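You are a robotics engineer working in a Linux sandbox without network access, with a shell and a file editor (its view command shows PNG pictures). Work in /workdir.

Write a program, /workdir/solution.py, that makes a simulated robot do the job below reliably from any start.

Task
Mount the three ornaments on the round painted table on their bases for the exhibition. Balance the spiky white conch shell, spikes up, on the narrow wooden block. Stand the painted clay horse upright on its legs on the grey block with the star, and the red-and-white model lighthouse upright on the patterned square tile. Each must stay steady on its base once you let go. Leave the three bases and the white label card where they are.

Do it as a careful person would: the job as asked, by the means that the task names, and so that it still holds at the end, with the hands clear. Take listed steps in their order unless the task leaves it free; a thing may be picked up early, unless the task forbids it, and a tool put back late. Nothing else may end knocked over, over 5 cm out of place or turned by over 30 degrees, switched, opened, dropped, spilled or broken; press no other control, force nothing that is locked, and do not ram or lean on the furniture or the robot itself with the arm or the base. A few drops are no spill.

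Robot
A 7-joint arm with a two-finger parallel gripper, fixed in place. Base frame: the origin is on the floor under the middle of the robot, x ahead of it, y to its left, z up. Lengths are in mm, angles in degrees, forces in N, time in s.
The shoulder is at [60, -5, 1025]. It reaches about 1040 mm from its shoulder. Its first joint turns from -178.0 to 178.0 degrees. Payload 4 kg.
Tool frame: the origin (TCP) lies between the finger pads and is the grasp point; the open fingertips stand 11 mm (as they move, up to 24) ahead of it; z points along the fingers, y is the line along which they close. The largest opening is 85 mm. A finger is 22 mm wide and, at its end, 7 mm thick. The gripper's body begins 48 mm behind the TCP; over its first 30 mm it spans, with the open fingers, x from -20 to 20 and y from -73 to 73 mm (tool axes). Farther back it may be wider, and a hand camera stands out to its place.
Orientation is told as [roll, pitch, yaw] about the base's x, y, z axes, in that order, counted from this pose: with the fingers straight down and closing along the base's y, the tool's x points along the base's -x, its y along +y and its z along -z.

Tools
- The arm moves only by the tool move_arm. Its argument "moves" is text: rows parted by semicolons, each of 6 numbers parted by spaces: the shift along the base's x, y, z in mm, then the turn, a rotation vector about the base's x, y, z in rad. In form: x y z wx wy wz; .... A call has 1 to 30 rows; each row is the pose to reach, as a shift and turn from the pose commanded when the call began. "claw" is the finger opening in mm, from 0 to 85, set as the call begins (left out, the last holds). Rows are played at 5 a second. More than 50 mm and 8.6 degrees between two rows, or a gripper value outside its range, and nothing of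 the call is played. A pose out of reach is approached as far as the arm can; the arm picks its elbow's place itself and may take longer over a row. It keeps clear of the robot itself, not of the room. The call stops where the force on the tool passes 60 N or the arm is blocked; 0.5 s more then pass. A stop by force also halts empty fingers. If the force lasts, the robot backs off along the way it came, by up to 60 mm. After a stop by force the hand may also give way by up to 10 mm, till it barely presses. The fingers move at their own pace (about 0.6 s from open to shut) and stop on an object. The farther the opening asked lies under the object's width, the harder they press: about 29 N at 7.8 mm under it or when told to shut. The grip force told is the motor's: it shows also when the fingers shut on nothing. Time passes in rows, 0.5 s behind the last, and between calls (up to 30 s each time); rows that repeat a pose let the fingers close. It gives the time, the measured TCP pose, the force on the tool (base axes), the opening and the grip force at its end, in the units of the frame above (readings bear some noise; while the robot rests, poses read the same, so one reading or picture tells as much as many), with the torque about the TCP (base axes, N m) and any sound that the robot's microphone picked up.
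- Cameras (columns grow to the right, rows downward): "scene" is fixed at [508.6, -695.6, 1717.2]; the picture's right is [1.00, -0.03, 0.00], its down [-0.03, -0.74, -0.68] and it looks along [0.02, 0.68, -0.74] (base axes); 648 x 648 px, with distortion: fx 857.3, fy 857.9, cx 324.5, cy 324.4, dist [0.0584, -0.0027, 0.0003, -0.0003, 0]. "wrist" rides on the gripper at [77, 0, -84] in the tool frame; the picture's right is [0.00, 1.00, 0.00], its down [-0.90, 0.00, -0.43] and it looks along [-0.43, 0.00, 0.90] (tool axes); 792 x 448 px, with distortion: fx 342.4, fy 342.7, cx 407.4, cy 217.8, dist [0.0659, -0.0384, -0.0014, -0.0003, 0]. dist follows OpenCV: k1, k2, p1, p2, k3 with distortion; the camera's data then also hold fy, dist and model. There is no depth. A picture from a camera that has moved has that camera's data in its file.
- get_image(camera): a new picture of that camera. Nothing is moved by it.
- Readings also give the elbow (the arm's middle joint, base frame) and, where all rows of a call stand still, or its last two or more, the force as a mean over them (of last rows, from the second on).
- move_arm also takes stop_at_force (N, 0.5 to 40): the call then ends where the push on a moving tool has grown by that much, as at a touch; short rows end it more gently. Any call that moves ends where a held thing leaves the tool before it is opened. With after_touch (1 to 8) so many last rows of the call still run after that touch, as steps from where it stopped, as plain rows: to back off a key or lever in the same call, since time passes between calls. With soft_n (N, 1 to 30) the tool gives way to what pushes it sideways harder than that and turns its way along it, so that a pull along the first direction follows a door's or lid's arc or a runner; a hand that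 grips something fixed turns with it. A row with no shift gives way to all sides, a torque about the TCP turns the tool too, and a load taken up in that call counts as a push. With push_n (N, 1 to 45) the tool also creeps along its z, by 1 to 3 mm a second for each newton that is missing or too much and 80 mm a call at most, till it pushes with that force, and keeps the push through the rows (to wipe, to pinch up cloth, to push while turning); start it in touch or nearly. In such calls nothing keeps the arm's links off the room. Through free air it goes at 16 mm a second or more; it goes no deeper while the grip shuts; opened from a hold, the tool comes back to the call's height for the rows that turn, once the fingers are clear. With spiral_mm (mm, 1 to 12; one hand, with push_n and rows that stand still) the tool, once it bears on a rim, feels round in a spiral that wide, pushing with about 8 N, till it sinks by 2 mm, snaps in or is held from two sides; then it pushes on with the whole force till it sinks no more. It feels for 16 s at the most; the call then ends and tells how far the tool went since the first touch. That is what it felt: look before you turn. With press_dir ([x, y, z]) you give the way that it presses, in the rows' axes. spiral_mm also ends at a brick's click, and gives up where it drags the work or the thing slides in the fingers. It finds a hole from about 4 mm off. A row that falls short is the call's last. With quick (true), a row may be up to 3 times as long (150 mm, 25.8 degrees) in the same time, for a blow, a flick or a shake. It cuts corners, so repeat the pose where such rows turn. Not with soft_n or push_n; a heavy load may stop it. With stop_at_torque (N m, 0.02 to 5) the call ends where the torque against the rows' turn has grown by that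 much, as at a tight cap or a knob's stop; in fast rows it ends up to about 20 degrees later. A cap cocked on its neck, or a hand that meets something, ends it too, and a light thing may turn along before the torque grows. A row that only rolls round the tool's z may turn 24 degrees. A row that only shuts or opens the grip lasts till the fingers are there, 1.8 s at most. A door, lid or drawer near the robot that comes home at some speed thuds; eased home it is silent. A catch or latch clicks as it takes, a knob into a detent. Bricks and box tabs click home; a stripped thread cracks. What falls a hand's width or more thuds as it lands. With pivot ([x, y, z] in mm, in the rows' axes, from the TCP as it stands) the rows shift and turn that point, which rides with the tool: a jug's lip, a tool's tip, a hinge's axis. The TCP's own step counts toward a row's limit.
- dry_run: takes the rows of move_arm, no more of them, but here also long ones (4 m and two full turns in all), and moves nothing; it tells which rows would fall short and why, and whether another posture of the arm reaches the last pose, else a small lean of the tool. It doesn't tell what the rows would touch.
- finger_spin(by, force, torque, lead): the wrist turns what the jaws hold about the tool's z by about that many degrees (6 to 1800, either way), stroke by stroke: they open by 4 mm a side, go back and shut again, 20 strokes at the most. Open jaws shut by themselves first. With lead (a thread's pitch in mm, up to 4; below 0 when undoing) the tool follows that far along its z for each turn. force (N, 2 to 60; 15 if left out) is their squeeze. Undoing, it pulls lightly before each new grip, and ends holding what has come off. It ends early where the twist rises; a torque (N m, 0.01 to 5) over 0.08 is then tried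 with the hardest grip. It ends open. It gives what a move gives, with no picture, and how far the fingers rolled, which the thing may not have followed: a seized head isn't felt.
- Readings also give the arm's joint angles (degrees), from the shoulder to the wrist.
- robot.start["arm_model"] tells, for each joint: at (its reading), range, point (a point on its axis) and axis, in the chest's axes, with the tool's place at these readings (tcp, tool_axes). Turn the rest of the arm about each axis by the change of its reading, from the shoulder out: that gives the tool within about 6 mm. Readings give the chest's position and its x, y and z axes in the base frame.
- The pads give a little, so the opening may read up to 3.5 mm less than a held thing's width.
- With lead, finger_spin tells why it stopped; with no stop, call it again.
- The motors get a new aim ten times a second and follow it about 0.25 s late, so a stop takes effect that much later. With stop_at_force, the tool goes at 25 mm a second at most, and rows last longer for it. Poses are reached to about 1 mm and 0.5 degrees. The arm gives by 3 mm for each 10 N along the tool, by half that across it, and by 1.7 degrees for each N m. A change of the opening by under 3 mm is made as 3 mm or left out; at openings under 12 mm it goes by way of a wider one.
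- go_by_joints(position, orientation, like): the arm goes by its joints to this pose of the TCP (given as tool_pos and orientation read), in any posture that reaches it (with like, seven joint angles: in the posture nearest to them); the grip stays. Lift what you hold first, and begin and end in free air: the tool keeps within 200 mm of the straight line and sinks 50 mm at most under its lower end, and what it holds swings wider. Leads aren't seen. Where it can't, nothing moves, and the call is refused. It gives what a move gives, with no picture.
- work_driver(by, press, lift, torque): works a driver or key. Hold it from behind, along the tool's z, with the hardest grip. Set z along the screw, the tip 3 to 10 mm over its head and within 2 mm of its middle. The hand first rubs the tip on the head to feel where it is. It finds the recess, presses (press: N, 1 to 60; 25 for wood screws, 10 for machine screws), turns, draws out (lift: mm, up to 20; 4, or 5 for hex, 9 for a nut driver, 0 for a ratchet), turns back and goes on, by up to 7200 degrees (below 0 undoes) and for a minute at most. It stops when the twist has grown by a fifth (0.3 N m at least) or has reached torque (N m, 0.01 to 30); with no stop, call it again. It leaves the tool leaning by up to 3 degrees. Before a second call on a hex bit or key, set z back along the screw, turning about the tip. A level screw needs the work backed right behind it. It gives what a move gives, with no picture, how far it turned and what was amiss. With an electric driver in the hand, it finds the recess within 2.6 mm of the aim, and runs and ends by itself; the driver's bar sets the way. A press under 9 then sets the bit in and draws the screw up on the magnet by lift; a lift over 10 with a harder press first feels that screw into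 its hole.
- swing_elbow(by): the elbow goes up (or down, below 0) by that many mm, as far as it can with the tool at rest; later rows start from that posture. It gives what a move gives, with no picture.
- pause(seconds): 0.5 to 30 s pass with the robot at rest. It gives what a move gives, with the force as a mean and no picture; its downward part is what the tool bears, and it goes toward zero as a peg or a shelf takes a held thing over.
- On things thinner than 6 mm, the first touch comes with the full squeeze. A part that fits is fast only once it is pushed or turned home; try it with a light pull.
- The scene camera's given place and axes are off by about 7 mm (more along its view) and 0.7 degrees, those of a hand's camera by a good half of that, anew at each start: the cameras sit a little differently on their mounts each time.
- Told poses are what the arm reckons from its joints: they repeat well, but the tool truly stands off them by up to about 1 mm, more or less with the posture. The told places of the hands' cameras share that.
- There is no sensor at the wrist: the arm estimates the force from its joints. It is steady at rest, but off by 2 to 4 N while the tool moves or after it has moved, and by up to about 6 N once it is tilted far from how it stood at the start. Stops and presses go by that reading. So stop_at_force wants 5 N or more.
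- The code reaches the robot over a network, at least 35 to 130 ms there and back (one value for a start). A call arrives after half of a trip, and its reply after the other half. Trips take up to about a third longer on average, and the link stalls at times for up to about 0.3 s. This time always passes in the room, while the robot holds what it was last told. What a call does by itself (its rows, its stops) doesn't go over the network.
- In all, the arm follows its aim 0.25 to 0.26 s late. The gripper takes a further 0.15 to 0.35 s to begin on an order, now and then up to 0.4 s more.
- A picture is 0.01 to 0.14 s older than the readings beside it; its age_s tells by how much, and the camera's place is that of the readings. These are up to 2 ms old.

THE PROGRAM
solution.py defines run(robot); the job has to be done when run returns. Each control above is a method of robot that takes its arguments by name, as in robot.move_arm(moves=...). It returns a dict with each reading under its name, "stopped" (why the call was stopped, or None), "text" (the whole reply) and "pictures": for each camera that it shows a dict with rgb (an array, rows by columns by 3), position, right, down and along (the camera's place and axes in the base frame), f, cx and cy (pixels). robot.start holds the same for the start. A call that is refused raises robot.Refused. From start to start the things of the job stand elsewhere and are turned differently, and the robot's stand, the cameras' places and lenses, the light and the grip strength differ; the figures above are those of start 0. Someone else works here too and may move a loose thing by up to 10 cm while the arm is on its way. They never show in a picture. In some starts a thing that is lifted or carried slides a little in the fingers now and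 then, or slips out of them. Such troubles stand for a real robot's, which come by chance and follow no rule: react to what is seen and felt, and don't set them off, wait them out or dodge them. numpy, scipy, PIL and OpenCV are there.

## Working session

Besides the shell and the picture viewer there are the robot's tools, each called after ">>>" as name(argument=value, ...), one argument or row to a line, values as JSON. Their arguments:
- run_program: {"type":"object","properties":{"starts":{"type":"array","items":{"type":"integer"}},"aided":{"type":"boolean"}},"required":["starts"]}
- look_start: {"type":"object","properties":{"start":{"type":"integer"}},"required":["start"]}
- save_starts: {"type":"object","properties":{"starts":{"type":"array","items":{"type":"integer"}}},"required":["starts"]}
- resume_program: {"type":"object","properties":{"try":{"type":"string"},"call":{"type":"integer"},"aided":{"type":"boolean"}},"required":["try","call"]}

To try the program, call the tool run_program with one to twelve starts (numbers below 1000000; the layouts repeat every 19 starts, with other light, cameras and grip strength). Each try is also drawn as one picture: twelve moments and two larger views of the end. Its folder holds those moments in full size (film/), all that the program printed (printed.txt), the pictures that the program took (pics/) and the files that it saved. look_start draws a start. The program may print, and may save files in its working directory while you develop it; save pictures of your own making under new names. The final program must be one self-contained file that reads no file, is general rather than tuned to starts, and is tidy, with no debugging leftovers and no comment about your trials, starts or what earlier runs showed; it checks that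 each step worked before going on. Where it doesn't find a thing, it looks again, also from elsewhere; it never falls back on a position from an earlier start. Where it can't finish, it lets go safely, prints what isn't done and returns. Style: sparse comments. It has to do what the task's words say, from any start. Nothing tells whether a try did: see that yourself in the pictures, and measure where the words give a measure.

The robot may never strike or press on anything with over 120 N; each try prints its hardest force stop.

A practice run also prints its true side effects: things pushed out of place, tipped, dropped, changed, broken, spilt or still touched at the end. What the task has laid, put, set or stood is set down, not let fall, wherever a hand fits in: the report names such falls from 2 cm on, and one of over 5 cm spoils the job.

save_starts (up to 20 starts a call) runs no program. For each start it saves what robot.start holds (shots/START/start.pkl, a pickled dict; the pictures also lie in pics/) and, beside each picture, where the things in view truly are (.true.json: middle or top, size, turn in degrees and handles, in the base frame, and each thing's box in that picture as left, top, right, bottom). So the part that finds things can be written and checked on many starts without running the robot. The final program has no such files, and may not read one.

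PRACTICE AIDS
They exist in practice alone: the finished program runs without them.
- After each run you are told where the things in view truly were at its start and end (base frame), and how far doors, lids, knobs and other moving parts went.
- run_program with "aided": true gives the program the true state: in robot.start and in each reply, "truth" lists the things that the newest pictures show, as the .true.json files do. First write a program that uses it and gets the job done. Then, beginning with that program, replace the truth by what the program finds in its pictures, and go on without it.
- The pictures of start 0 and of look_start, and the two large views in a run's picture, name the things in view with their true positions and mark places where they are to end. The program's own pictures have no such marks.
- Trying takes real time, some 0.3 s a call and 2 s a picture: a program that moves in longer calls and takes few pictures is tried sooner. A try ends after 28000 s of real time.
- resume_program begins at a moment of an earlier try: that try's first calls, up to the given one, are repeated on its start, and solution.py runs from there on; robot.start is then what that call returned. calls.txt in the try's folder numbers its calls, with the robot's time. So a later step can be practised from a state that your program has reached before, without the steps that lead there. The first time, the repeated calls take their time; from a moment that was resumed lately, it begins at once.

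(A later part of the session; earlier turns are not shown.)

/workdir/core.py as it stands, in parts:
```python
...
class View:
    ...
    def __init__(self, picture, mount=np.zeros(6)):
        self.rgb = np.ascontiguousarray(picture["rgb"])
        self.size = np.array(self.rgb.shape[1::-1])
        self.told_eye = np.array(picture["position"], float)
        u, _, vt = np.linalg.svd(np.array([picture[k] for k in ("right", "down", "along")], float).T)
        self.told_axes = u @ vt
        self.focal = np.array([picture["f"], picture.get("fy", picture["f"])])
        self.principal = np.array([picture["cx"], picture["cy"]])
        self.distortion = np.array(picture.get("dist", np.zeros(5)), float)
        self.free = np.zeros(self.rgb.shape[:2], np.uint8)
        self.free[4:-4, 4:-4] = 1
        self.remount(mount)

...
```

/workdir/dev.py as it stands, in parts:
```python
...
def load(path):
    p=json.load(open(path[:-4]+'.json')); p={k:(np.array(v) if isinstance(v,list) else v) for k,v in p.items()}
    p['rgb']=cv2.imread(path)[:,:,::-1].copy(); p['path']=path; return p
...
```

```bash
cd /workdir && cat src/d_job.py
```

```text
# ---------------------------------------------------------------- planning

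HOVER = 125
NEAR = 75
GAP = 17
AWKWARD = 12
PATIENCE = 12


class Relief:
    """The heights of the table and of some things on it, widened by safety margins."""
    CELL, HALF, MARGINS = 2, 400, (13, 8, 4)

    def __init__(self, scene, without, headroom=0):
        self.table = scene.table
        heights = np.full((2 * self.HALF // self.CELL,) * 2, TABLE_Z, np.float32)
        for model, pose in scene.poses.items():
            if model not in without:
                points = carry(pose, np.vstack([model.skin, model.corners]))
                np.maximum.at(heights, self.cells(points), points[:, 2] + headroom)
        sizes = [2 * round(margin / self.CELL) + 1 for margin in self.MARGINS]
        self.heights = [cv2.dilate(heights, cv2.getStructuringElement(cv2.MORPH_ELLIPSE, (n, n))) for n in sizes]

    def cells(self, points):
        places = np.rint(points[..., :2] - self.table[:2] + self.HALF).astype(int)
        cells = np.clip(places, 0, 2 * self.HALF - 1) // self.CELL
        return cells[..., 0], cells[..., 1]

    def overlap(self, points, grade=0):
        return (self.heights[grade][self.cells(points)] - points[..., 2]).max(axis=-1)

    def tightness(self, points):
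        """0 if the points are well clear of everything, more if they come close, and inf if they touch."""
        for grade, cost in enumerate((0, 1.5, 5)):
            if self.overlap(points, grade) < -1:
                return cost
        return np.inf


@functools.cache
def hand_points(opening):
    parts = hand_parts(opening)
    return np.vstack(parts + [surface_points(part, 6.0 if part[:, 2].min() > -200 else 11.0)[0] for part in parts])


def has_room(pose, table):
    """Whether the arm reaches the pose with its wrist clear of the furniture round the table."""
    x, y, _ = carry(pose, -HAND_LENGTH * UP) - table
    return x < 215 and abs(y) < 250 and reachable(pose)


def can_approach(pose, table):
    return has_room(pose, table) and reachable(pose @ shift(0, 0, -NEAR), 5)


class Grasp:
    """A tool pose in the thing's frame, with the thing's width there and the opening to come with."""

    def __init__(self, pose, width, opening, cost):
        self.pose, self.width, self.opening, self.cost = pose, width, opening, cost

    def swept(self):
        fingers = hand_points(self.width)
        open_hand = hand_points(self.opening)
        return np.vstack([fingers[fingers[:, 2] > -45]] + [open_hand - back * UP for back in (0, 25, 55, 90, HOVER)])


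def top_grasps(model):
    if model is CONCH:
        return [Grasp(shift(x, 0, 42) @ turn("y", lean) @ shift(0, 0, 15) @ turn("z", yaw) @ DOWNWARD, 76, 85,
                      abs(x) / 4 + abs(lean) * 2)
                for x in (0, -7, 7) for lean in range(-32, 33, 8) for yaw in (0, 180)]
    if model is HORSE:
        return [Grasp(shift(-7, 0, 55) @ turn("xy", (roll, lean)) @ shift(0, 0, 7) @ turn("z", yaw) @ DOWNWARD, 35, 64,
                      abs(lean) / 10 + abs(roll) / 4 + yaw / 360)
                for roll in (0, -8, 8, -15, 15, -22, 22) for lean in (0, -12, -24) for yaw in (0, 180)]
    return [Grasp(shift(0, 0, 104) @ turn("yz", (lean, yaw)) @ shift(0, 0, -6) @ DOWNWARD, 42, 66, abs(lean) / 10)
            for lean in (0, -10, 10, -20, 20, -30, 30) for yaw in range(0, 360, 15)]


def side_grasps(model, pose, slants=(35, 45, 55, 65, 75, 90, 105)):
    """Grasps of a thing that lies on its side, slanted from its own upright so that it can be stood up."""
    ways = list(itertools.product(slants, (0, 180)))
    if model is HORSE:
        upper = np.sign(pose[2, 1])
        return [Grasp(shift(-1, upper * np.interp(slant, (75, 90), (20, 17)), 34) @ turn("x", -upper * slant)
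                      @ turn("z", yaw + 90) @ DOWNWARD, 70, 85, abs(slant - 45) / 20) for slant, yaw in ways]
    return [Grasp(shift(0, 0, z) @ turn("y", -slant) @ turn("z", yaw) @ shift(0, 0, 8 + shallow) @ DOWNWARD, 42, 62,
                  abs(slant - 45) / 20 + shallow / 2 + abs(z - 55) / 5)
            for slant, yaw in ways for z in (55, 75) for shallow in (0, 7)]


def has_fallen(model, pose):
    return model is not CONCH and tilt_of(pose) > 35


def is_leaning(model, pose):
    return model is CONCH and tilt_of(pose) > 15


def stands_on(scene, model):
    """Poses of the thing on its base, each with a cost."""
    base = scene.poses[BASE_OF[model]]
    top = TABLE_Z + BASE_OF[model].height
    inward = heading(bearing(SHOULDER - base[:3, 3]))
    yaws = {CONCH: (0, -10, 10, -20, 20, -30, 30), HORSE: (0, -10, 10, -20, 20), LIGHTHOUSE: range(0, 180, 15)}[model]
    # The conch rolls upright by itself, so it may be let go leaning where the block is far away.
    leans = (0, -8, 8, -15, 15, -22, 22) if model is CONCH else (0,)
    offsets = (0,) if model is LIGHTHOUSE else (0, 6, 11)
    return [(abs(lean) / 6 + offset / 3 + (abs(yaw) / 8 if model.period else 0),
             model.resting(shift(offset * inward) @ base @ turn("z", yaw + flip) @ turn("y", lean), top))
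            for yaw, flip, lean, offset in itertools.product(yaws, (0, 180), leans, offsets)]


def table_spots(table, radius, spacing):
    steps = np.arange(-(radius // spacing), radius // spacing + 1) * spacing
    return [table + (x, y, 0) for x in steps for y in steps if np.hypot(x, y) <= radius]


def stands_aside(scene, model, avoid=(), stance=np.eye(4)):
    """Poses of the thing in this stance on bare table, away from the things to avoid."""
    here = scene.poses[model]
    others = {m: carry(pose, m.skin[::4])[:, :2] for m, pose in scene.poses.items() if m is not model}
    radius = np.hypot(*carry(stance, model.corners).T[:2]).max()
    spots = []
    for spot in table_spots(scene.table, 190, 25):
        gaps = {m: np.linalg.norm(points - spot[:2], axis=1).min() - radius for m, points in others.items()}
        cramped = sum(max(0, (100 if m in avoid else 50 if m in BASE_OF else 20) - gap) for m, gap in gaps.items())
        if min(gaps.values(), default=np.inf) > -10 and reachable(pose_of(np.r_[spot + 150 * UP, 0, 0, 180])):
            spots.append((cramped / 10 + np.linalg.norm(spot - here[:3, 3]) / 60, spot))
    stands = [(cost, shift(spot) @ turn("z", bearing(here[:3, 0]) + yaw) @ stance)
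              for cost, spot in sorted(spots, key=lambda item: item[0])[:40] for yaw in range(0, 360, 20)]
    return [(cost + angle_between(pose, here) / 90, pose) for cost, pose in stands]


def stands_downhill(pose):
    """Level poses on the table just beside a leaning thing."""
    return [(abs(swerve) / 30, upright(shift(60 * heading(bearing(pose[:3, 2]) + swerve)) @ pose, TABLE_Z))
            for swerve in range(-180, 180, 20)]


def handy_rests(scene, model):
    """Poses of a fallen thing on bare table, on the same side, from which it is easy to stand up."""
    stance = model.falls[int(scene.poses[model][2, 1] < -0.5)]
    relief = Relief(scene, (model,))
    grasps = [(g.pose, carry(g.pose, g.swept())) for g in side_grasps(model, stance, (45, 55)) if g.cost < 1]
    grasps = [(pose, swept) for pose, swept in grasps if swept[:, 2].min() > 4]
    return [(cost, rest) for cost, rest in stands_aside(scene, model, (), stance)
            if any(can_approach(rest @ pose, scene.table) and relief.tightness(carry(rest, swept)) < 2
                   for pose, swept in grasps)]


def best_stand(relief, model, grasp, stands, tool):
    """The cheapest stand at which the hand, now at the tool pose, can set the thing down in this grasp."""
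    best, swept, roll = (np.inf, None), grasp.swept(), posture(tool)[2]
    for cost, stand in sorted(stands, key=lambda item: item[0]):
        if cost >= best[0]:
            break
        goal = stand @ grasp.pose
        if has_room(goal, relief.table):
            reach, _, goal_roll = posture(goal)
            cost += abs(goal_roll - roll) / 100 + max(0, reach - 700) / 12
            if cost < best[0]:
                cost += relief.tightness(carry(stand, model.skin) + 4 * UP)
            if cost < best[0]:
                best = min(best, (cost + relief.tightness(carry(goal, swept)), stand), key=lambda item: item[0])
    return best


def plan_move(scene, model, stands, limit, ignoring=()):
    """The best grasp, costing less than the limit, from which the thing gets to one of the stands. Or None."""
    relief, pose = Relief(scene, (model, *ignoring)), scene.poses[model]
    options = []
    for grasp in side_grasps(model, pose) if has_fallen(model, pose) else top_grasps(model):
        tool = pose @ grasp.pose
        if grasp.cost < limit and can_approach(tool, scene.table):
            misses = sum(np.linalg.norm((tool - miss)[:3, 3]) + angle_between(tool, miss) < 7 for miss in scene.misses)
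            cost = grasp.cost + abs(posture(tool)[2]) / 200 + relief.tightness(carry(tool, grasp.swept()))
            options.append((cost + 3 * misses * (misses - 1), grasp, tool))
    best = np.inf, None
    for cost, grasp, tool in sorted(options, key=lambda option: option[0]):
        if cost < best[0]:
            cost += best_stand(relief, model, grasp, stands, tool)[0]
            best = min(best, (cost, grasp), key=lambda item: item[0])
    return best[1]


def destinations(scene, model, avoid):
    """Sets of stands for the thing, the best set first, each with the base that it is on."""
    if has_fallen(model, scene.poses[model]):
        yield stands_aside(scene, model, avoid), None
        yield handy_rests(scene, model), None
    elif is_leaning(model, scene.poses[model]):
        yield stands_downhill(scene.poses[model]), None
    elif avoid:
        yield stands_aside(scene, model, avoid), None
    else:
        yield stands_on(scene, model), BASE_OF[model]


def next_move(scene, model, limit, avoid=()):
    """A move that mounts the thing, stands it up or clears its way: thing, grasp, stands and base. Or None."""
    tried = []
    for stands, base in destinations(scene, model, avoid):
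        grasp = plan_move(scene, model, stands, limit)
        if grasp:
            return model, grasp, stands, base
        tried.append(stands)
    others = sorted((m for m in BASE_OF if m is not model and m in scene.poses and not avoid), key=scene.mounted)
    for blockers in [[m] for m in others] + [others] * (len(others) > 1):
        if any(plan_move(scene, model, stands, limit, blockers) for stands in tried):
            moves = [next_move(scene, blocker, limit, (model, BASE_OF[model])) for blocker in blockers]
            if all(moves):
                return moves[0]
    return None


def carry_path(scene, model, grip, goal):
    """States that take the held thing low over the table and round what stands on it, to over the goal."""
    # What has room to slide down in the fingers needs headroom for that.
    arm, relief = scene.arm, Relief(scene, (model,), 0 if model is CONCH else 9)
    body = np.vstack([carry(grip, np.vstack([model.corners, model.skin[::4]])), hand_points(round(arm.width))[::3]])
    flanks = carry(grip, box((-25, 0, 25), (-20, 20), (0,)))
    first = state_of(arm.pose)
    last = unwound(first, arm.joints[6], goal)
    lengthwise = np.r_[(goal @ grip)[:2, 0], 0, 0, 0, 0]
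    vias = [(first + last) / 2] + [last + back * lengthwise for back in (-130, -95, 95, 130)]
    vias += [np.r_[spot[:2], (first + share * (last - first))[2:]]
             for spot in table_spots(scene.table, 195, 48) for share in (0, 0.5, 1)]
    best = np.inf, None
    for via in vias:
        states = np.array([first] + between(first, via, 14, 6) + between(via, last, 14, 6))
        poses = np.array([pose_of(state) for state in states])
        points = np.array([carry(pose, body) for pose in poses])
        heights = ndimage.maximum_filter1d(states[:, 2] + relief.overlap(points) + GAP, 3)
        drops = points[..., 2].min(axis=1) + heights - states[:, 2] - TABLE_Z
        # Ground that is higher under one flank than under the other would roll the thing over if it fell.
        ground = relief.heights[-1][relief.cells(np.array([carry(pose, flanks) for pose in poses]))]
        steps = np.abs(ground[:, ::2] - ground[:, 1::2]).mean(axis=1)
        outside = np.linalg.norm((states[:, :3] - scene.table)[:, :2], axis=1) > TABLE_RADIUS - 55
        cost = (1 + (drops / 30) ** 2 + steps / 2 + 3 * outside).sum()
        states[:, 2] = heights
        if cost < best[0]:
            cost += 30 * sum(not has_room(pose_of(state), scene.table) for state in states[2:-2])
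            best = min(best, (cost, states), key=lambda item: item[0])
    return best[1]


# ---------------------------------------------------------------- the job

class Job:
    def __init__(self, robot):
        self.arm = Arm(robot)
        self.scene = Scene(self.arm)
        self.held = self.grasp = self.source = None
        self.effort = dict.fromkeys(BASE_OF, 0)

    def pick(self, model, grasp):
        arm, scene = self.arm, self.scene
        arm.rise(CLEAR_Z)
        hover = eased(scene.poses[model] @ grasp.pose @ shift(0, 0, -HOVER))
        arm.move(eased(shift(0, 0, max(0, CLEAR_Z - hover[2, 3])) @ hover), hover, claw=85)
        scene.confirm(scene.shoot(), model)
        arm.move(eased(scene.poses[model] @ grasp.pose @ shift(0, 0, -NEAR)), step=10, claw=grasp.opening)
        scene.confirm(scene.shoot(), model)
        goal = scene.poses[model] @ grasp.pose
        # The conch only stays in the fingers when they reach as deep as its spikes allow.
        short = arm.feel_to(goal, 3 if model is CONCH else 0)
        if short > 4:
            arm.move(hover)
            raise Trouble(f"the hand met something on its way to the {model.name}")
        arm.set_claw(0)
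        shrink = 1.5 if model is CONCH and not is_leaning(model, scene.poses[model]) else 8
        if not -shrink < arm.width - grasp.width < 12:
            arm.set_claw(grasp.opening)
            arm.move(hover)
            raise Trouble(f"the fingers did not close on the {model.name} as they should")
        self.held, self.source = model, scene.poses[model]
        self.grasp = Grasp(grasp.pose @ shift(0, 0, -short), round(arm.width), grasp.opening, 0)

    def check_hold(self):
        if self.arm.slipped or self.arm.width < self.grasp.width - 18:
            model, self.held = self.held, None
            self.arm.set_claw(self.grasp.opening)
            raise Trouble(f"the {model.name} slipped out of the fingers")

    def look_in_hand(self, base=None):
        """Checks the hold, and that the things in view are still where they were."""
        self.check_hold()
        shot, grip = self.scene.follow_held(self.held, np.linalg.inv(self.grasp.pose))
        if apart(self.held, grip, np.linalg.inv(self.grasp.pose)) > 3:
            self.grasp.pose = np.linalg.inv(grip)
        self.scene.confirm(shot, base, self.held)

    def lift(self):
        self.arm.move(shift(0, 0, GAP) @ self.arm.pose, step=8)

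    def choose_stand(self, stands):
        _, stand = best_stand(Relief(self.scene, (self.held,)), self.held, self.grasp, stands, self.arm.pose)
        if stand is None:
            raise Trouble(f"there is no room to set the {self.held.name} down")
        return stand

    def bring(self, stand):
        self.arm.follow(carry_path(self.scene, self.held, np.linalg.inv(self.grasp.pose), stand @ self.grasp.pose))

    def touch_down(self, stand, beyond):
        """Lowers the held thing till it bears, and returns how high over the stand that is."""
        short = self.arm.feel_to(stand @ self.grasp.pose, beyond, -UP)
        self.check_hold()
        return short

    def let_go(self):
        arm, model = self.arm, self.held
        self.held, self.scene.poses[model] = None, arm.pose @ np.linalg.inv(self.grasp.pose)
        arm.set_claw(self.grasp.opening)
        arm.move(arm.pose @ shift(0, 0, -30), step=10)
        arm.move(eased(arm.pose @ shift(0, 0, 30 - HOVER)), step=25)

    def carry_over(self, stands, base):
        """Carries the held thing to one of the stands till it bears there, and returns that stand."""
        self.lift()
        self.look_in_hand()
        stand = self.choose_stand(stands)
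        for _ in range(3):
            self.bring(stand)
            self.look_in_hand(base)
            stands = stands_on(self.scene, self.held) if base else stands
            stand = self.choose_stand([(cost + apart(self.held, pose, stand) / 5, pose) for cost, pose in stands])
            if np.linalg.norm((stand @ self.grasp.pose - self.arm.pose)[:2, 3]) > 20:
                continue
            if abs(self.touch_down(stand, 12)) < 9:
                return stand
            self.lift()
        raise Trouble(f"the {self.held.name} did not touch down where it should")

    def draw_off(self, stands):
        """Draws the held thing off what it leans on and levels it on one of the stands, which is returned."""
        stand = self.choose_stand(stands)
        self.arm.move(shift((stand @ self.grasp.pose - self.arm.pose)[:2, 3], 4) @ self.arm.pose, step=4)
        if abs(self.touch_down(stand, 8)) < 9:
            return stand
        self.let_go()
        raise Trouble("the leaning ornament did not come level")

    def move_thing(self, model, grasp, stands, base):
        scene = self.scene
        scene.misses.append(scene.poses[model] @ grasp.pose)
        self.pick(model, grasp)
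        scene.misses.pop()
        stand = self.draw_off(stands) if is_leaning(model, self.source) else self.carry_over(stands, base)
        self.let_go()
        scene.poses[model] = stand if has_fallen(model, stand) else upright(stand, scene.level(stand[:3, 3]))
        self.arm.set_claw(85)
        scene.confirm(scene.shoot(), model)

    def put_back(self):
        stand = self.choose_stand([(0, self.source)] + stands_aside(self.scene, self.held))
        self.bring(stand)
        self.touch_down(stand, 20)
        self.let_go()

    def put_down_here(self):
        self.touch_down(self.held.resting(self.arm.pose @ np.linalg.inv(self.grasp.pose), TABLE_Z), 20)
        self.let_go()

    def free_hand(self):
        """Ends a broken-off move with empty fingers."""
        for way in (self.put_back, self.put_down_here, self.let_go):
            with contextlib.suppress(Trouble):
                if self.held:
                    self.check_hold()
                    way()

    def advance(self, model):
        """Works on the thing till it has been set on its base or stood up."""
        scene = self.scene
        while self.effort[model] < PATIENCE:
            unseen = [thing.name for thing in (model, BASE_OF[model]) if thing not in scene.poses]
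            move = None if unseen else next_move(scene, model, AWKWARD) or next_move(scene, model, np.inf)
            self.effort[model] += 1 if move else 3
            if unseen:
                raise Trouble(f"the {unseen[0]} was not seen")
            if move is None:
                raise Trouble(f"the hand has no way to take the {model.name}")
            self.move_thing(*move)
            if move[0] is model and not has_fallen(model, scene.poses[model]):
                return

    def work(self):
        """Goes on till a fresh look shows everything mounted, or what is left has failed too often."""
        stale = True
        for _ in range(4 * PATIENCE):
            try:
                if stale:
                    self.scene.survey()
                left = [m for m in BASE_OF if not self.scene.mounted(m) and self.effort[m] < PATIENCE]
                if stale and not left:
                    return
                stale = not left
                if left:
                    self.advance(left[0])
            except Trouble as trouble:
                print(f"Looking again: {trouble}.")
                stale = True
                self.free_hand()


def run(robot):
    job = Job(robot)
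    job.work()
    with contextlib.suppress(Trouble):
        job.arm.rise(CLEAR_Z)
    missing = [model.name for model in BASE_OF if not job.scene.mounted(model)]
    print("Not mounted: " + ", ".join(missing) + "." if missing else "All three ornaments stand on their bases.")
```

>>> run_program(
  starts=[400,401,402,403,404,405,406,407,408,409,410,411],
)

```text
start 400: the program ran to its end; ended at 150 s after 71 calls; force stops 0; side effects: none; picture: runs/033_start400/film.png
truly, at the start (base frame, mm): clay horse middle [422.0, 239.0, 760.0], turned 119.0 degrees; lino block middle [577.0, 156.0, 713.0], turned -153.0 degrees; small model lighthouse middle [454.0, 131.0, 772.0], turned -150.0 degrees; painted tile middle [606.0, 316.0, 709.0], turned -110.0 degrees; conch shell middle [485.0, 40.0, 757.0], turned -180.0 degrees; wooden plaque middle [670.0, 40.0, 717.0], turned -90.0 degrees; exhibit label middle [740.0, 220.0, 724.0], turned -110.0 degrees
truly, at the end (base frame, mm): clay horse middle [572.0, 165.0, 776.0], turned 116.0 degrees; lino block middle [577.0, 156.0, 713.0], turned -153.0 degrees; small model lighthouse middle [606.0, 318.0, 780.0], turned -139.0 degrees; painted tile middle [606.0, 316.0, 709.0], turned -110.0 degrees; conch shell middle [669.0, 39.0, 781.0], turned -179.0 degrees; wooden plaque middle [670.0, 40.0, 717.0], turned -90.0 degrees; exhibit label middle [740.0, 220.0, 724.0], turned -110.0 degrees
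All three ornaments stand on their bases.

start 401: the program ran to its end; ended at 145 s after 73 calls; force stops 0; side effects: none; picture: runs/033_start401/film.png
truly, at the start (base frame, mm): clay horse middle [529.0, 183.0, 760.0], turned 74.0 degrees; lino block middle [754.0, 60.0, 713.0], turned -173.0 degrees; small model lighthouse middle [547.0, 64.0, 772.0], turned -24.0 degrees; painted tile middle [725.0, 197.0, 709.0], turned -77.0 degrees; conch shell middle [585.0, -60.0, 757.0], turned 180.0 degrees; wooden plaque middle [770.0, -60.0, 717.0], turned -90.0 degrees; decorated bottle middle [530.0, 570.0, 1087.0], turned -140.0 degrees
truly, at the end (base frame, mm): clay horse middle [754.0, 72.0, 776.0], turned 97.0 degrees; lino block middle [754.0, 60.0, 713.0], turned -173.0 degrees; small model lighthouse middle [724.0, 199.0, 780.0], turned -19.0 degrees; painted tile middle [725.0, 197.0, 709.0], turned -77.0 degrees; conch shell middle [771.0, -60.0, 781.0], turned -180.0 degrees; wooden plaque middle [770.0, -60.0, 717.0], turned -90.0 degrees; exhibit label middle [840.0, 120.0, 724.0], turned -110.0 degrees; near radiator valve middle [975.0, 264.0, 1036.0], turned to 0.0 degrees (shut 0.0, open 180.0); decorated bottle middle [530.0, 570.0, 1087.0], turned -140.0 degrees
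truly, parts that move: near radiator valve turns from 0 (shut) to 180 (open) degrees: 0 at the start, 0 to 0 on the way, 0 at the end
All three ornaments stand on their bases.

start 402: the program ran to its end; ended at 145 s after 71 calls; force stops 0; side effects: none; picture: runs/033_start402/film.png
truly, at the start (base frame, mm): clay horse middle [487.0, 283.0, 760.0], turned 64.0 degrees; lino block middle [627.0, 143.0, 713.0], turned -82.0 degrees; small model lighthouse middle [500.0, 145.0, 772.0], turned 131.0 degrees; painted tile middle [611.0, 255.0, 709.0], turned 41.0 degrees; conch shell middle [485.0, -10.0, 757.0], turned 180.0 degrees; wooden plaque middle [670.0, -10.0, 717.0], turned -90.0 degrees
truly, at the end (base frame, mm): clay horse middle [637.0, 145.0, 776.0], turned 7.0 degrees; lino block middle [627.0, 143.0, 713.0], turned -82.0 degrees; small model lighthouse middle [610.0, 255.0, 780.0], turned 142.0 degrees; painted tile middle [611.0, 255.0, 709.0], turned 41.0 degrees; conch shell middle [669.0, -9.0, 781.0], turned -180.0 degrees; wooden plaque middle [670.0, -10.0, 717.0], turned -90.0 degrees; exhibit label middle [740.0, 170.0, 724.0], turned -110.0 degrees
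All three ornaments stand on their bases.

start 403: the program ran to its end; ended at 179 s after 91 calls; force stops 0; side effects: none; picture: runs/033_start403/film.png
truly, at the start (base frame, mm): clay horse middle [544.0, 231.0, 760.0], turned 10.0 degrees; lino block middle [629.0, 93.0, 713.0], turned -62.0 degrees; small model lighthouse middle [484.0, 137.0, 772.0], turned -162.0 degrees; painted tile middle [665.0, 246.0, 709.0], turned 81.0 degrees; conch shell middle [535.0, -10.0, 757.0], turned 180.0 degrees; wooden plaque middle [720.0, -10.0, 717.0], turned -90.0 degrees
truly, at the end (base frame, mm): clay horse middle [637.0, 96.0, 776.0], turned 28.0 degrees; lino block middle [629.0, 93.0, 713.0], turned -62.0 degrees; small model lighthouse middle [664.0, 247.0, 780.0], turned -151.0 degrees; painted tile middle [665.0, 246.0, 709.0], turned 81.0 degrees; conch shell middle [721.0, -9.0, 781.0], turned -180.0 degrees; wooden plaque middle [720.0, -10.0, 717.0], turned -90.0 degrees; exhibit label middle [790.0, 170.0, 724.0], turned -110.0 degrees
Looking again: the ornament slipped out of the fingers.
All three ornaments stand on their bases.

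start 404: the program ran to its end; ended at 146 s after 73 calls; force stops 0; side effects: none; picture: runs/033_start404/film.png
truly, at the start (base frame, mm): clay horse middle [532.0, 177.0, 760.0], turned 58.0 degrees; lino block middle [626.0, 46.0, 713.0], turned 60.0 degrees; small model lighthouse middle [500.0, 55.0, 772.0], turned -112.0 degrees; painted tile middle [672.0, 232.0, 709.0], turned 7.0 degrees; conch shell middle [535.0, -60.0, 757.0], turned 180.0 degrees; wooden plaque middle [771.0, -4.0, 717.0], turned -126.0 degrees; decorated bottle middle [480.0, 570.0, 1087.0], turned -140.0 degrees
truly, at the end (base frame, mm): clay horse middle [635.0, 40.0, 776.0], turned -30.0 degrees; lino block middle [626.0, 46.0, 713.0], turned 60.0 degrees; small model lighthouse middle [671.0, 233.0, 780.0], turned -104.0 degrees; painted tile middle [672.0, 232.0, 709.0], turned 7.0 degrees; conch shell middle [771.0, -4.0, 781.0], turned 144.0 degrees; wooden plaque middle [771.0, -4.0, 717.0], turned -126.0 degrees; exhibit label middle [790.0, 120.0, 724.0], turned -110.0 degrees; decorated bottle middle [480.0, 570.0, 1087.0], turned -140.0 degrees
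All three ornaments stand on their bases.

start 405: the program ran to its end; ended at 143 s after 70 calls; force stops 0; side effects: none; picture: runs/033_start405/film.png
truly, at the start (base frame, mm): clay horse middle [441.0, 230.0, 760.0], turned 81.0 degrees; lino block middle [584.0, 147.0, 713.0], turned 104.0 degrees; small model lighthouse middle [460.0, 89.0, 772.0], turned -167.0 degrees; painted tile middle [528.0, 266.0, 709.0], turned 78.0 degrees; conch shell middle [435.0, -10.0, 757.0], turned 180.0 degrees; wooden plaque middle [620.0, -10.0, 717.0], turned -90.0 degrees
truly, at the end (base frame, mm): clay horse middle [594.0, 150.0, 776.0], turned 14.0 degrees; lino block middle [584.0, 147.0, 713.0], turned 104.0 degrees; small model lighthouse middle [527.0, 266.0, 780.0], turned -148.0 degrees; painted tile middle [528.0, 266.0, 709.0], turned 78.0 degrees; conch shell middle [620.0, -10.0, 781.0], turned -179.0 degrees; wooden plaque middle [620.0, -10.0, 717.0], turned -90.0 degrees; exhibit label middle [690.0, 170.0, 724.0], turned -110.0 degrees
All three ornaments stand on their bases.

start 406: the program ran to its end; ended at 185 s after 94 calls; force stops 0; side effects: none; picture: runs/033_start406/film.png
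truly, at the start (base frame, mm): clay horse middle [605.0, 278.0, 760.0], turned 174.0 degrees; lino block middle [754.0, 150.0, 713.0], turned -167.0 degrees; small model lighthouse middle [559.0, 187.0, 772.0], turned 178.0 degrees; painted tile middle [726.0, 319.0, 709.0], turned 120.0 degrees; conch shell middle [527.0, 88.0, 757.0], turned 174.0 degrees; wooden plaque middle [770.0, 40.0, 717.0], turned -90.0 degrees
truly, at the end (base frame, mm): clay horse middle [753.0, 162.0, 776.0], turned 103.0 degrees; lino block middle [754.0, 150.0, 713.0], turned -167.0 degrees; small model lighthouse middle [726.0, 319.0, 780.0], turned -172.0 degrees; painted tile middle [726.0, 319.0, 709.0], turned 120.0 degrees; conch shell middle [770.0, 39.0, 781.0], turned -179.0 degrees; wooden plaque middle [774.0, 40.0, 717.0], turned -90.0 degrees; exhibit label middle [840.0, 220.0, 724.0], turned -110.0 degrees
truly, parts that move: near radiator valve turns from 0 (shut) to 180 (open) degrees: 0 at the start, 0 to 0 on the way, 0 at the end
Looking again: the ornament slipped out of the fingers.
All three ornaments stand on their bases.

start 407: the program ran to its end; ended at 145 s after 73 calls; force stops 0; side effects: none; picture: runs/033_start407/film.png
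truly, at the start (base frame, mm): clay horse middle [504.0, 156.0, 760.0], turned 150.0 degrees; lino block middle [509.0, 7.0, 713.0], turned 165.0 degrees; small model lighthouse middle [410.0, -13.0, 772.0], turned -92.0 degrees; painted tile middle [632.0, 182.0, 709.0], turned -156.0 degrees; conch shell middle [485.0, -110.0, 757.0], turned 180.0 degrees; wooden plaque middle [725.0, -75.0, 717.0], turned 106.0 degrees; decorated bottle middle [430.0, 520.0, 1087.0], turned -140.0 degrees; seashell lamp base with its shade middle [585.0, 600.0, 1167.0], turned 180.0 degrees
truly, at the end (base frame, mm): clay horse middle [514.0, 21.0, 776.0], turned 75.0 degrees; lino block middle [509.0, 7.0, 713.0], turned 165.0 degrees; small model lighthouse middle [633.0, 182.0, 780.0], turned -66.0 degrees; painted tile middle [632.0, 182.0, 709.0], turned -156.0 degrees; conch shell middle [726.0, -76.0, 781.0], turned -164.0 degrees; wooden plaque middle [725.0, -75.0, 717.0], turned 106.0 degrees; exhibit label middle [740.0, 70.0, 724.0], turned -110.0 degrees; near radiator valve middle [875.0, 214.0, 1036.0], turned to 0.0 degrees (shut 0.0, open 180.0)
truly, parts that move: near radiator valve turns from 0 (shut) to 180 (open) degrees: 0 at the start, 0 to 0 on the way, 0 at the end
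All three ornaments stand on their bases.

start 408: the program ran to its end; ended at 143 s after 71 calls; force stops 0; side effects: none; picture: runs/033_start408/film.png
truly, at the start (base frame, mm): clay horse middle [577.0, 250.0, 760.0], turned -180.0 degrees; lino block middle [624.0, 149.0, 713.0], turned -154.0 degrees; small model lighthouse middle [520.0, 130.0, 772.0], turned 180.0 degrees; painted tile middle [776.0, 289.0, 709.0], turned 115.0 degrees; conch shell middle [597.0, 23.0, 757.0], turned -179.0 degrees; wooden plaque middle [770.0, -10.0, 717.0], turned -90.0 degrees
truly, at the end (base frame, mm): clay horse middle [620.0, 161.0, 776.0], turned 116.0 degrees; lino block middle [624.0, 149.0, 713.0], turned -154.0 degrees; small model lighthouse middle [777.0, 290.0, 780.0], turned 175.0 degrees; painted tile middle [776.0, 289.0, 709.0], turned 115.0 degrees; conch shell middle [769.0, -12.0, 781.0], turned -180.0 degrees; wooden plaque middle [770.0, -10.0, 717.0], turned -90.0 degrees; exhibit label middle [840.0, 170.0, 724.0], turned -110.0 degrees; near radiator valve middle [975.0, 314.0, 1036.0], turned to 0.0 degrees (shut 0.0, open 180.0); decorated bottle middle [530.0, 620.0, 1087.0], turned -140.0 degrees
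truly, parts that move: near radiator valve turns from 0 (shut) to 180 (open) degrees: 0 at the start, 0 to 0 on the way, 0 at the end
All three ornaments stand on their bases.

start 409: the program ran to its end; ended at 140 s after 71 calls; force stops 0; side effects: none; picture: runs/033_start409/film.png
truly, at the start (base frame, mm): clay horse middle [513.0, 290.0, 760.0], turned -48.0 degrees; lino block middle [640.0, 205.0, 713.0], turned 127.0 degrees; small model lighthouse middle [514.0, 194.0, 772.0], turned 7.0 degrees; painted tile middle [640.0, 320.0, 709.0], turned 180.0 degrees; conch shell middle [484.0, 71.0, 757.0], turned 175.0 degrees; wooden plaque middle [651.0, 86.0, 717.0], turned -95.0 degrees; decorated bottle middle [430.0, 670.0, 1087.0], turned -140.0 degrees
truly, at the end (base frame, mm): clay horse middle [630.0, 197.0, 776.0], turned -143.0 degrees; lino block middle [640.0, 205.0, 713.0], turned 127.0 degrees; small model lighthouse middle [640.0, 320.0, 780.0], turned 16.0 degrees; painted tile middle [640.0, 320.0, 709.0], turned 180.0 degrees; conch shell middle [653.0, 86.0, 781.0], turned 175.0 degrees; wooden plaque middle [651.0, 86.0, 717.0], turned -95.0 degrees; exhibit label middle [740.0, 220.0, 724.0], turned -110.0 degrees
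All three ornaments stand on their bases.

start 410: the program ran to its end; ended at 190 s after 100 calls; force stops 0; side effects: tile was pushed out of place; picture: runs/033_start410/film.png
truly, at the start (base frame, mm): clay horse middle [733.0, 339.0, 760.0], turned 98.0 degrees; lino block middle [582.0, 210.0, 713.0], turned 113.0 degrees; small model lighthouse middle [524.0, 312.0, 772.0], turned 12.0 degrees; painted tile middle [650.0, 337.0, 709.0], turned -179.0 degrees; conch shell middle [595.0, 61.0, 757.0], turned -2.0 degrees; wooden plaque middle [786.0, 96.0, 717.0], turned -83.0 degrees
truly, at the end (base frame, mm): clay horse middle [592.0, 213.0, 776.0], turned 22.0 degrees; lino block middle [582.0, 210.0, 713.0], turned 113.0 degrees; small model lighthouse middle [708.0, 351.0, 780.0], turned 2.0 degrees; painted tile middle [708.0, 351.0, 709.0], turned -172.0 degrees; conch shell middle [781.0, 96.0, 781.0], turned 4.0 degrees; wooden plaque middle [786.0, 96.0, 717.0], turned -83.0 degrees; exhibit label middle [790.0, 220.0, 724.0], turned -110.0 degrees
Looking again: the tile is not where it was.
All three ornaments stand on their bases.

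start 411: the program ran to its end; ended at 139 s after 71 calls; force stops 0; side effects: none; picture: runs/033_start411/film.png
truly, at the start (base frame, mm): clay horse middle [467.0, 183.0, 760.0], turned -96.0 degrees; lino block middle [516.0, 7.0, 713.0], turned 136.0 degrees; small model lighthouse middle [395.0, 29.0, 772.0], turned -153.0 degrees; painted tile middle [604.0, 151.0, 709.0], turned 177.0 degrees; conch shell middle [435.0, -110.0, 757.0], turned 180.0 degrees; wooden plaque middle [689.0, -81.0, 717.0], turned -69.0 degrees; decorated bottle middle [380.0, 520.0, 1087.0], turned -140.0 degrees; exhibit label middle [690.0, 70.0, 724.0], turned -110.0 degrees; near radiator valve middle [825.0, 214.0, 1036.0], turned to 0.0 degrees (shut 0.0, open 180.0)
truly, at the end (base frame, mm): clay horse middle [509.0, -2.0, 776.0], turned -133.0 degrees; lino block middle [516.0, 7.0, 713.0], turned 137.0 degrees; small model lighthouse middle [603.0, 151.0, 780.0], turned -150.0 degrees; painted tile middle [604.0, 151.0, 709.0], turned 177.0 degrees; conch shell middle [689.0, -82.0, 781.0], turned -158.0 degrees; wooden plaque middle [689.0, -81.0, 717.0], turned -69.0 degrees; exhibit label middle [690.0, 70.0, 724.0], turned -110.0 degrees; near radiator valve middle [825.0, 214.0, 1036.0], turned to 0.0 degrees (shut 0.0, open 180.0)
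truly, parts that move: near radiator valve turns from 0 (shut) to 180 (open) degrees: 0 at the start, 0 to 0 on the way, 0 at the end
All three ornaments stand on their bases.
```

View /workdir/runs/033_start410/film.png

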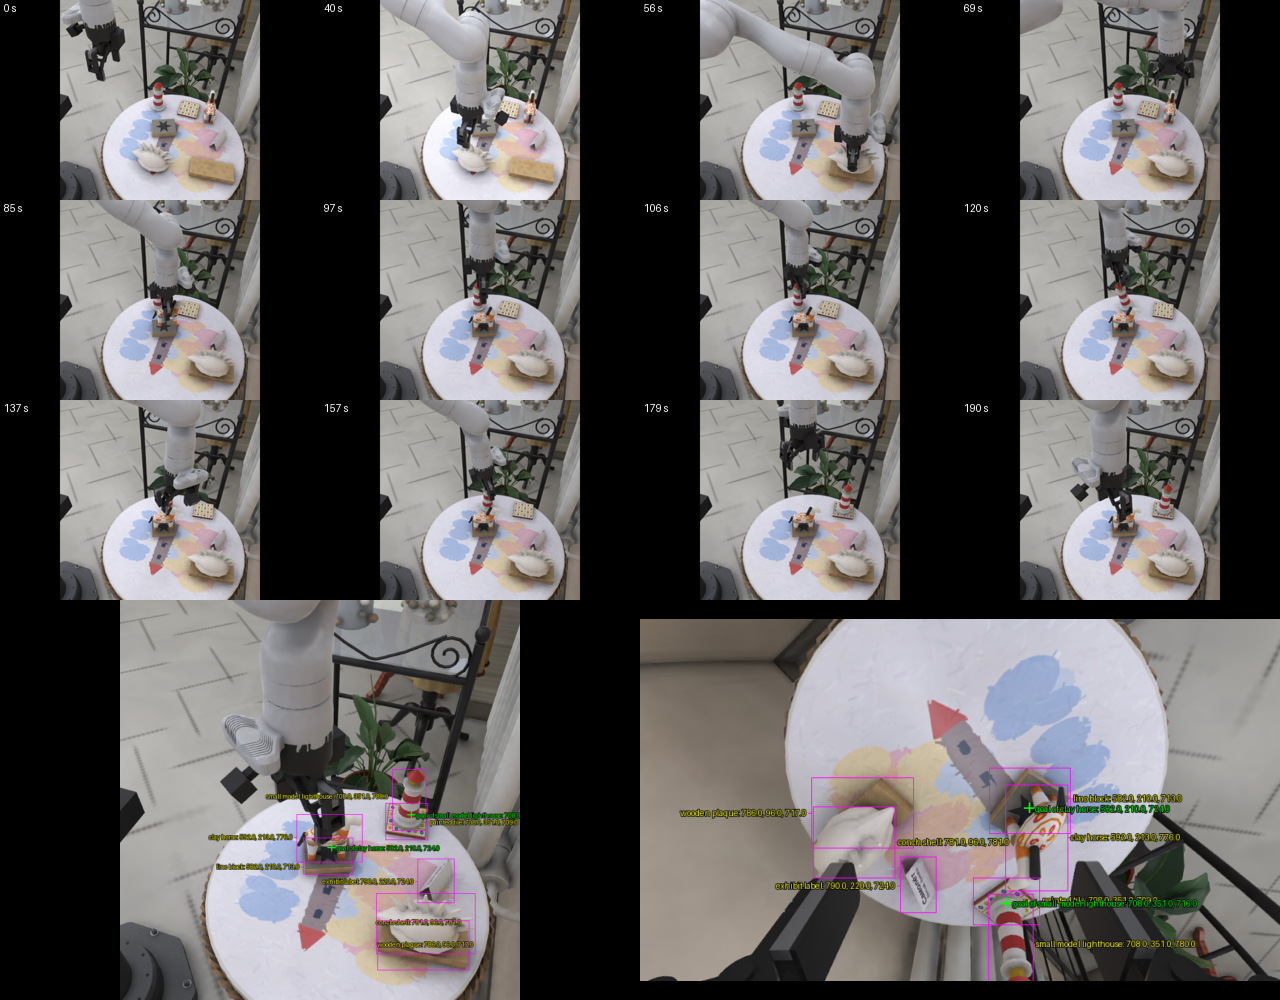

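```bash
cd /workdir && ls runs/033_start410 runs/033_start410/pics runs/033_start410/film | head -120 && cut -c1-220 runs/033_start410/calls.txt
```

```text
runs/033_start410:
calls.txt
film
film.png
pics
printed.txt
solution.py

runs/033_start410/film:
00_0s.png
01_40s.png
02_56s.png
03_69s.png
04_85s.png
05_97s.png
06_106s.png
07_120s.png
08_137s.png
09_157s.png
10_179s.png
11_190s.png

runs/033_start410/pics:
000_scene.json
000_scene.png
000_wrist.json
000_wrist.png
002_wrist.json
002_wrist.png
004_wrist.json
004_wrist.png
007_wrist.json
007_wrist.png
009_wrist.json
009_wrist.png
011_wrist.json
011_wrist.png
014_wrist.json
014_wrist.png
016_wrist.json
016_wrist.png
022_wrist.json
022_wrist.png
025_wrist.json
025_wrist.png
032_wrist.json
032_wrist.png
035_wrist.json
035_wrist.png
037_wrist.json
037_wrist.png
043_wrist.json
043_wrist.png
047_wrist.json
047_wrist.png
054_wrist.json
054_wrist.png
057_wrist.json
057_wrist.png
059_wrist.json
059_wrist.png
065_wrist.json
065_wrist.png
068_wrist.json
068_wrist.png
078_wrist.json
078_wrist.png
080_wrist.json
080_wrist.png
082_wrist.json
082_wrist.png
085_wrist.json
085_wrist.png
087_wrist.json
087_wrist.png
091_wrist.json
091_wrist.png
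093_wrist.json
093_wrist.png
099_wrist.json
099_wrist.png
101_wrist.json
101_wrist.png
108_wrist.json
108_wrist.png
111_wrist.json
111_wrist.png
113_wrist.json
113_wrist.png
115_wrist.json
115_wrist.png
117_wrist.json
117_wrist.png
120_wrist.json
120_wrist.png
1 1.5 s move_arm
2 1.6 s get_image
3 4.6 s move_arm
4 4.6 s get_image
5 7.6 s move_arm
6 7.7 s get_image
7 9.7 s move_arm
8 9.8 s get_image
9 12.4 s move_arm
10 12.5 s get_image
11 40.3 s move_arm
12 40.4 s get_image
13 42.3 s move_arm
14 42.4 s get_image
15 47.2 s move_arm
16 48.2 s move_arm
17 50.0 s move_arm
18 51.4 s move_arm
19 51.4 s get_image
20 55.9 s move_arm
21 56.0 s get_image
22 58.9 s move_arm
23 60.6 s move_arm
24 62.2 s move_arm
25 63.8 s move_arm
26 65.2 s move_arm
27 65.3 s get_image
28 69.0 s move_arm
29 69.1 s get_image
30 71.1 s move_arm
31 71.2 s get_image
32 75.9 s move_arm
33 76.7 s move_arm
34 78.5 s move_arm
35 79.8 s move_arm
36 79.9 s get_image
37 85.2 s move_arm
38 86.1 s move_arm
39 86.2 s get_image
40 89.7 s move_arm
41 91.6 s move_arm
42 93.2 s move_arm
43 94.8 s move_arm
44 96.6 s move_arm
45 96.7 s get_image
46 98.5 s move_arm
47 98.6 s get_image
48 100.7 s move_arm
49 100.8 s get_image
50 105.5 s move_arm
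51 106.5 s move_arm
52 108.3 s move_arm
53 109.7 s move_arm
54 109.8 s get_image
55 113.5 s move_arm
56 113.5 s get_image
57 117.7 s move_arm
58 119.0 s move_arm
59 120.2 s move_arm
60 122.0 s move_arm
61 123.4 s move_arm
62 125.0 s move_arm
63 128.8 s move_arm
64 128.8 s get_image
65 131.8 s move_arm
66 131.9 s get_image
67 134.9 s move_arm
68 135.0 s get_image
69 137.0 s move_arm
70 137.1 s get_image
71 139.7 s move_arm
72 139.8 s get_image
73 148.7 s move_arm
74 149.7 s move_arm
75 149.8 s get_image
76 151.7 s move_arm
77 151.8 s get_image
78 156.5 s move_arm
79 157.3 s move_arm
80 159.2 s move_arm
81 160.6 s move_arm
82 160.7 s get_image
83 164.8 s move_arm
84 164.9 s get_image
85 168.2 s move_arm
86 170.1 s move_arm
87 171.7 s move_arm
88 173.3 s move_arm
89 175.1 s move_arm
90 175.2 s get_image
91 178.9 s move_arm
92 179.0 s get_image
93 182.2 s move_arm
94 182.3 s get_image
95 185.3 s move_arm
96 185.3 s get_image
97 187.3 s move_arm
98 187.4 s get_image
99 190.0 s move_arm
100 190.1 s get_image
```

```bash
cd /workdir && python3 - <<'E'
import cv2, json, numpy as np
r='runs/033_start410/'
ims=[]
for n in ['035','037','043','047','054','057']:
    im=cv2.imread(r+f'pics/{n}_wrist.png'); j=json.load(open(r+f'pics/{n}_wrist.json'))
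    print(n, {k:j[k] for k in j if k in('position','t','age_s','along')})
    cv2.putText(im,n,(10,30),0,1,(0,0,255),2); ims.append(im)
cv2.imwrite('v_a.png',np.vstack([np.hstack(ims[i:i+2]) for i in (0,2,4)]))
f=[cv2.imread(r+'film/'+n) for n in ('03_69s.png','04_85s.png','05_97s.png')]
print(f[0].shape)
cv2.imwrite('v_b.png',np.hstack([cv2.resize(x[200:520,250:620],None,fx=1.5,fy=1.5) for x in f]))
E
cat runs/033_start410/printed.txt
```

```text
035 {'position': [692.7, 392.7, 974.0], 'along': [0.2022, -0.3973, -0.8952], 'age_s': 0.046}
037 {'position': [701.2, 395.0, 924.3], 'along': [0.1918, -0.4068, -0.8931], 'age_s': 0.047}
043 {'position': [710.7, 395.5, 866.7], 'along': [0.202, -0.4019, -0.8932], 'age_s': 0.034}
047 {'position': [645.9, 240.0, 894.3], 'along': [-0.38, -0.1847, -0.9064], 'age_s': 0.029}
054 {'position': [643.7, 243.7, 990.7], 'along': [-0.386, -0.1868, -0.9034], 'age_s': 0.038}
057 {'position': [582.4, 363.0, 1012.9], 'along': [-0.3225, -0.2829, -0.9034], 'age_s': 0.052}
(400, 640, 3)
Looking again: the tile is not where it was.
All three ornaments stand on their bases.
```

View /workdir/v_a.png

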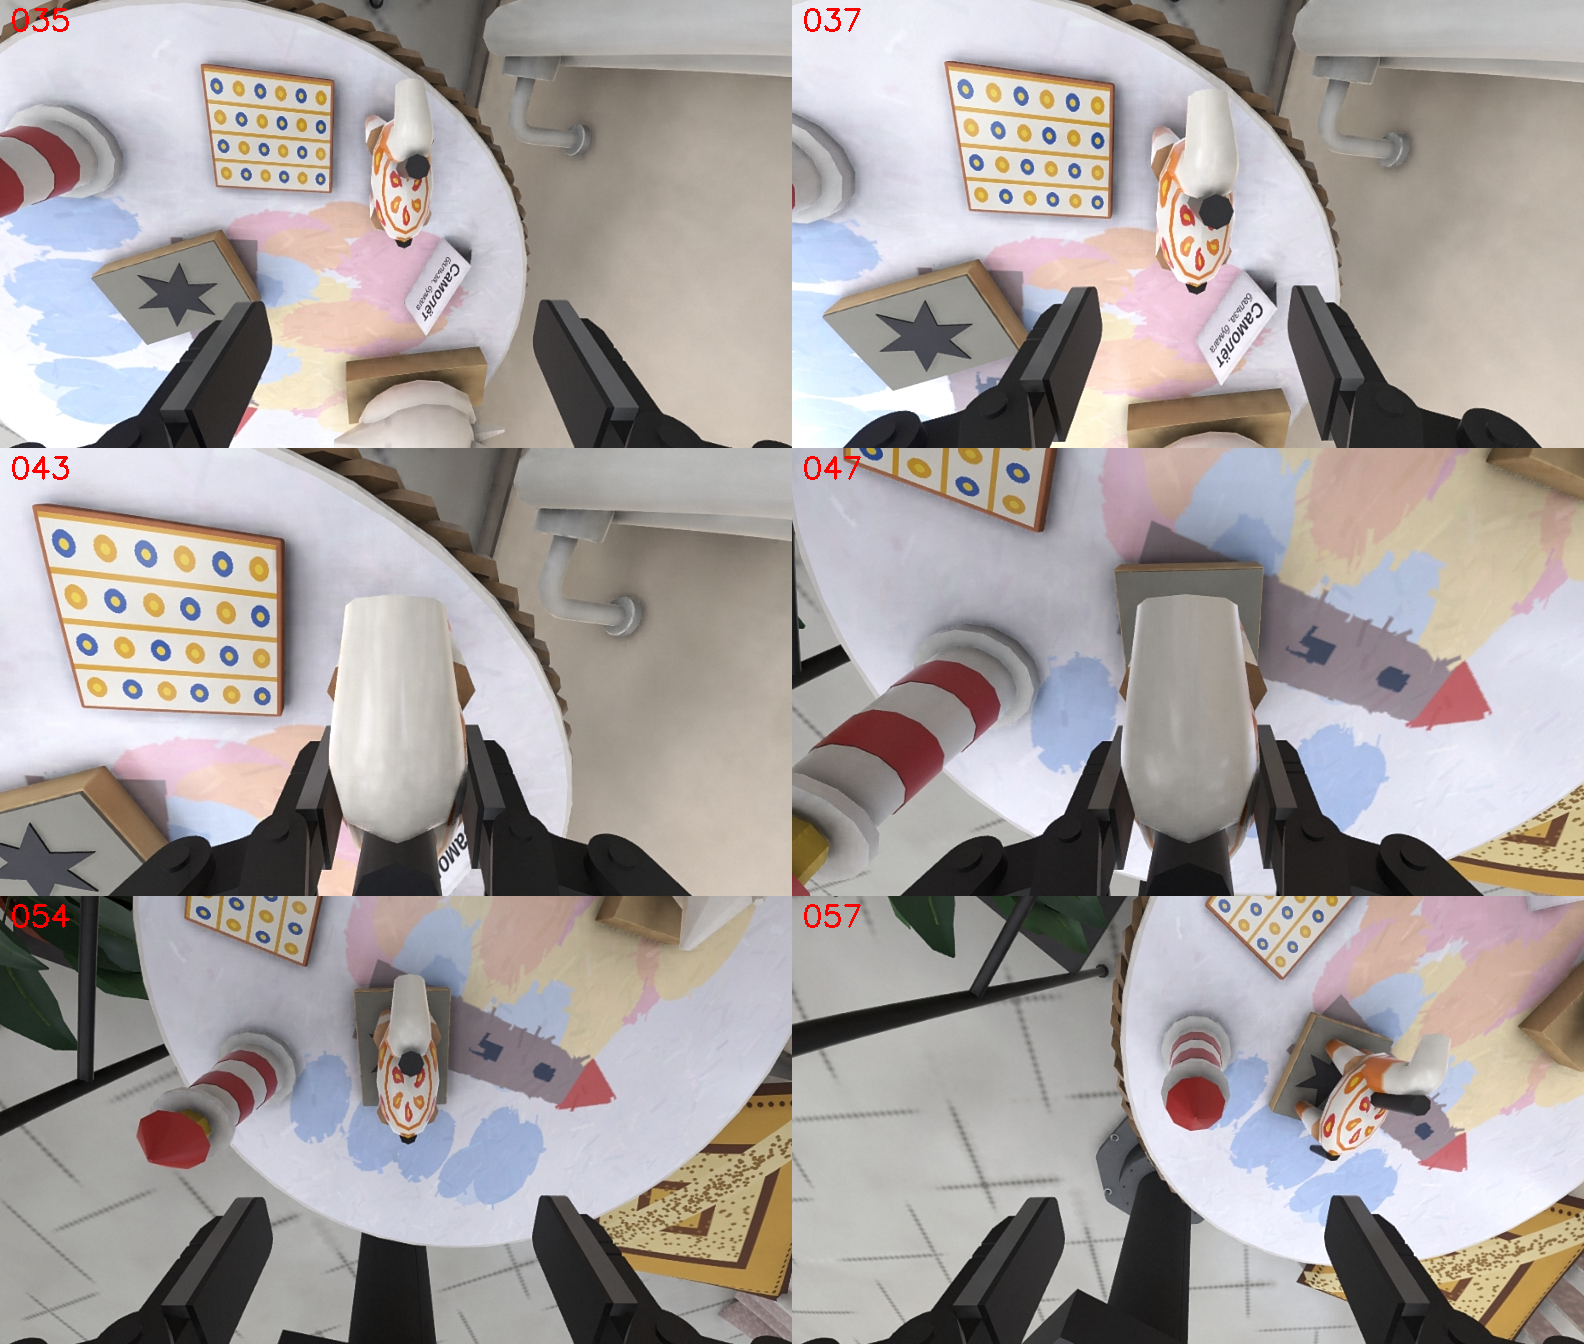

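```bash
cd /workdir && cat runs/033_start410/pics/047_wrist.json; echo; python3 - <<'E'
import cv2, json, numpy as np
r='runs/033_start410/'
ims=[]
def proj(j,P):
    R=np.array([j['right'],j['down'],j['along']]); c=np.array(j['position'])
    K=np.array([[j['f'],0,j['cx']],[0,j.get('fy',j['f']),j['cy']],[0,0,1]])
    p,_=cv2.projectPoints((P-c)@R.T,np.zeros(3),np.zeros(3),K,np.array(j['dist'],float))
    return p[:,0]
def sq(x,y,a):
    a=np.radians(a);R=np.array([[np.cos(a),-np.sin(a)],[np.sin(a),np.cos(a)]])
    q=np.array([[1,1],[1,-1],[-1,-1],[-1,1]])*45@R.T+[x,y]
    return np.c_[q,np.full(4,713.)]
for n in ['043','047','054','057','059','065','068','078','080']:
    im=cv2.imread(r+f'pics/{n}_wrist.png'); j=json.load(open(r+f'pics/{n}_wrist.json'))
    for P,c in ((sq(650,337,-179),(0,200,0)),(sq(708,351,-172),(255,0,255))):
        cv2.polylines(im,[np.int32(proj(j,P))],True,c,2)
    cv2.putText(im,n,(10,30),0,1,(0,0,255),2); ims.append(cv2.resize(im,None,fx=.66,fy=.66))
cv2.imwrite('v_a.png',np.vstack([np.hstack(ims[i:i+3]) for i in (0,3,6)]))
f=[cv2.imread(r+'film/'+n) for n in ('03_69s.png','04_85s.png','05_97s.png','06_106s.png','07_120s.png','08_137s.png')]
f=[cv2.resize(x[120:320,260:520],None,fx=2,fy=2) for x in f]
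cv2.imwrite('v_b.png',np.vstack([np.hstack(f[:3]),np.hstack(f[3:])]))
E
```

```text
{"position": [645.9, 240.0, 894.3], "right": [0.3762, -0.926, 0.031], "down": [-0.8451, -0.3291, 0.4214], "along": [-0.38, -0.1847, -0.9064], "f": 342.4, "cx": 407.4, "cy": 217.8, "fy": 342.7, "dist": [0.0659, -0.0384, -0.0014, -0.0003, 0], "model": "radial", "age_s": 0.029}
```

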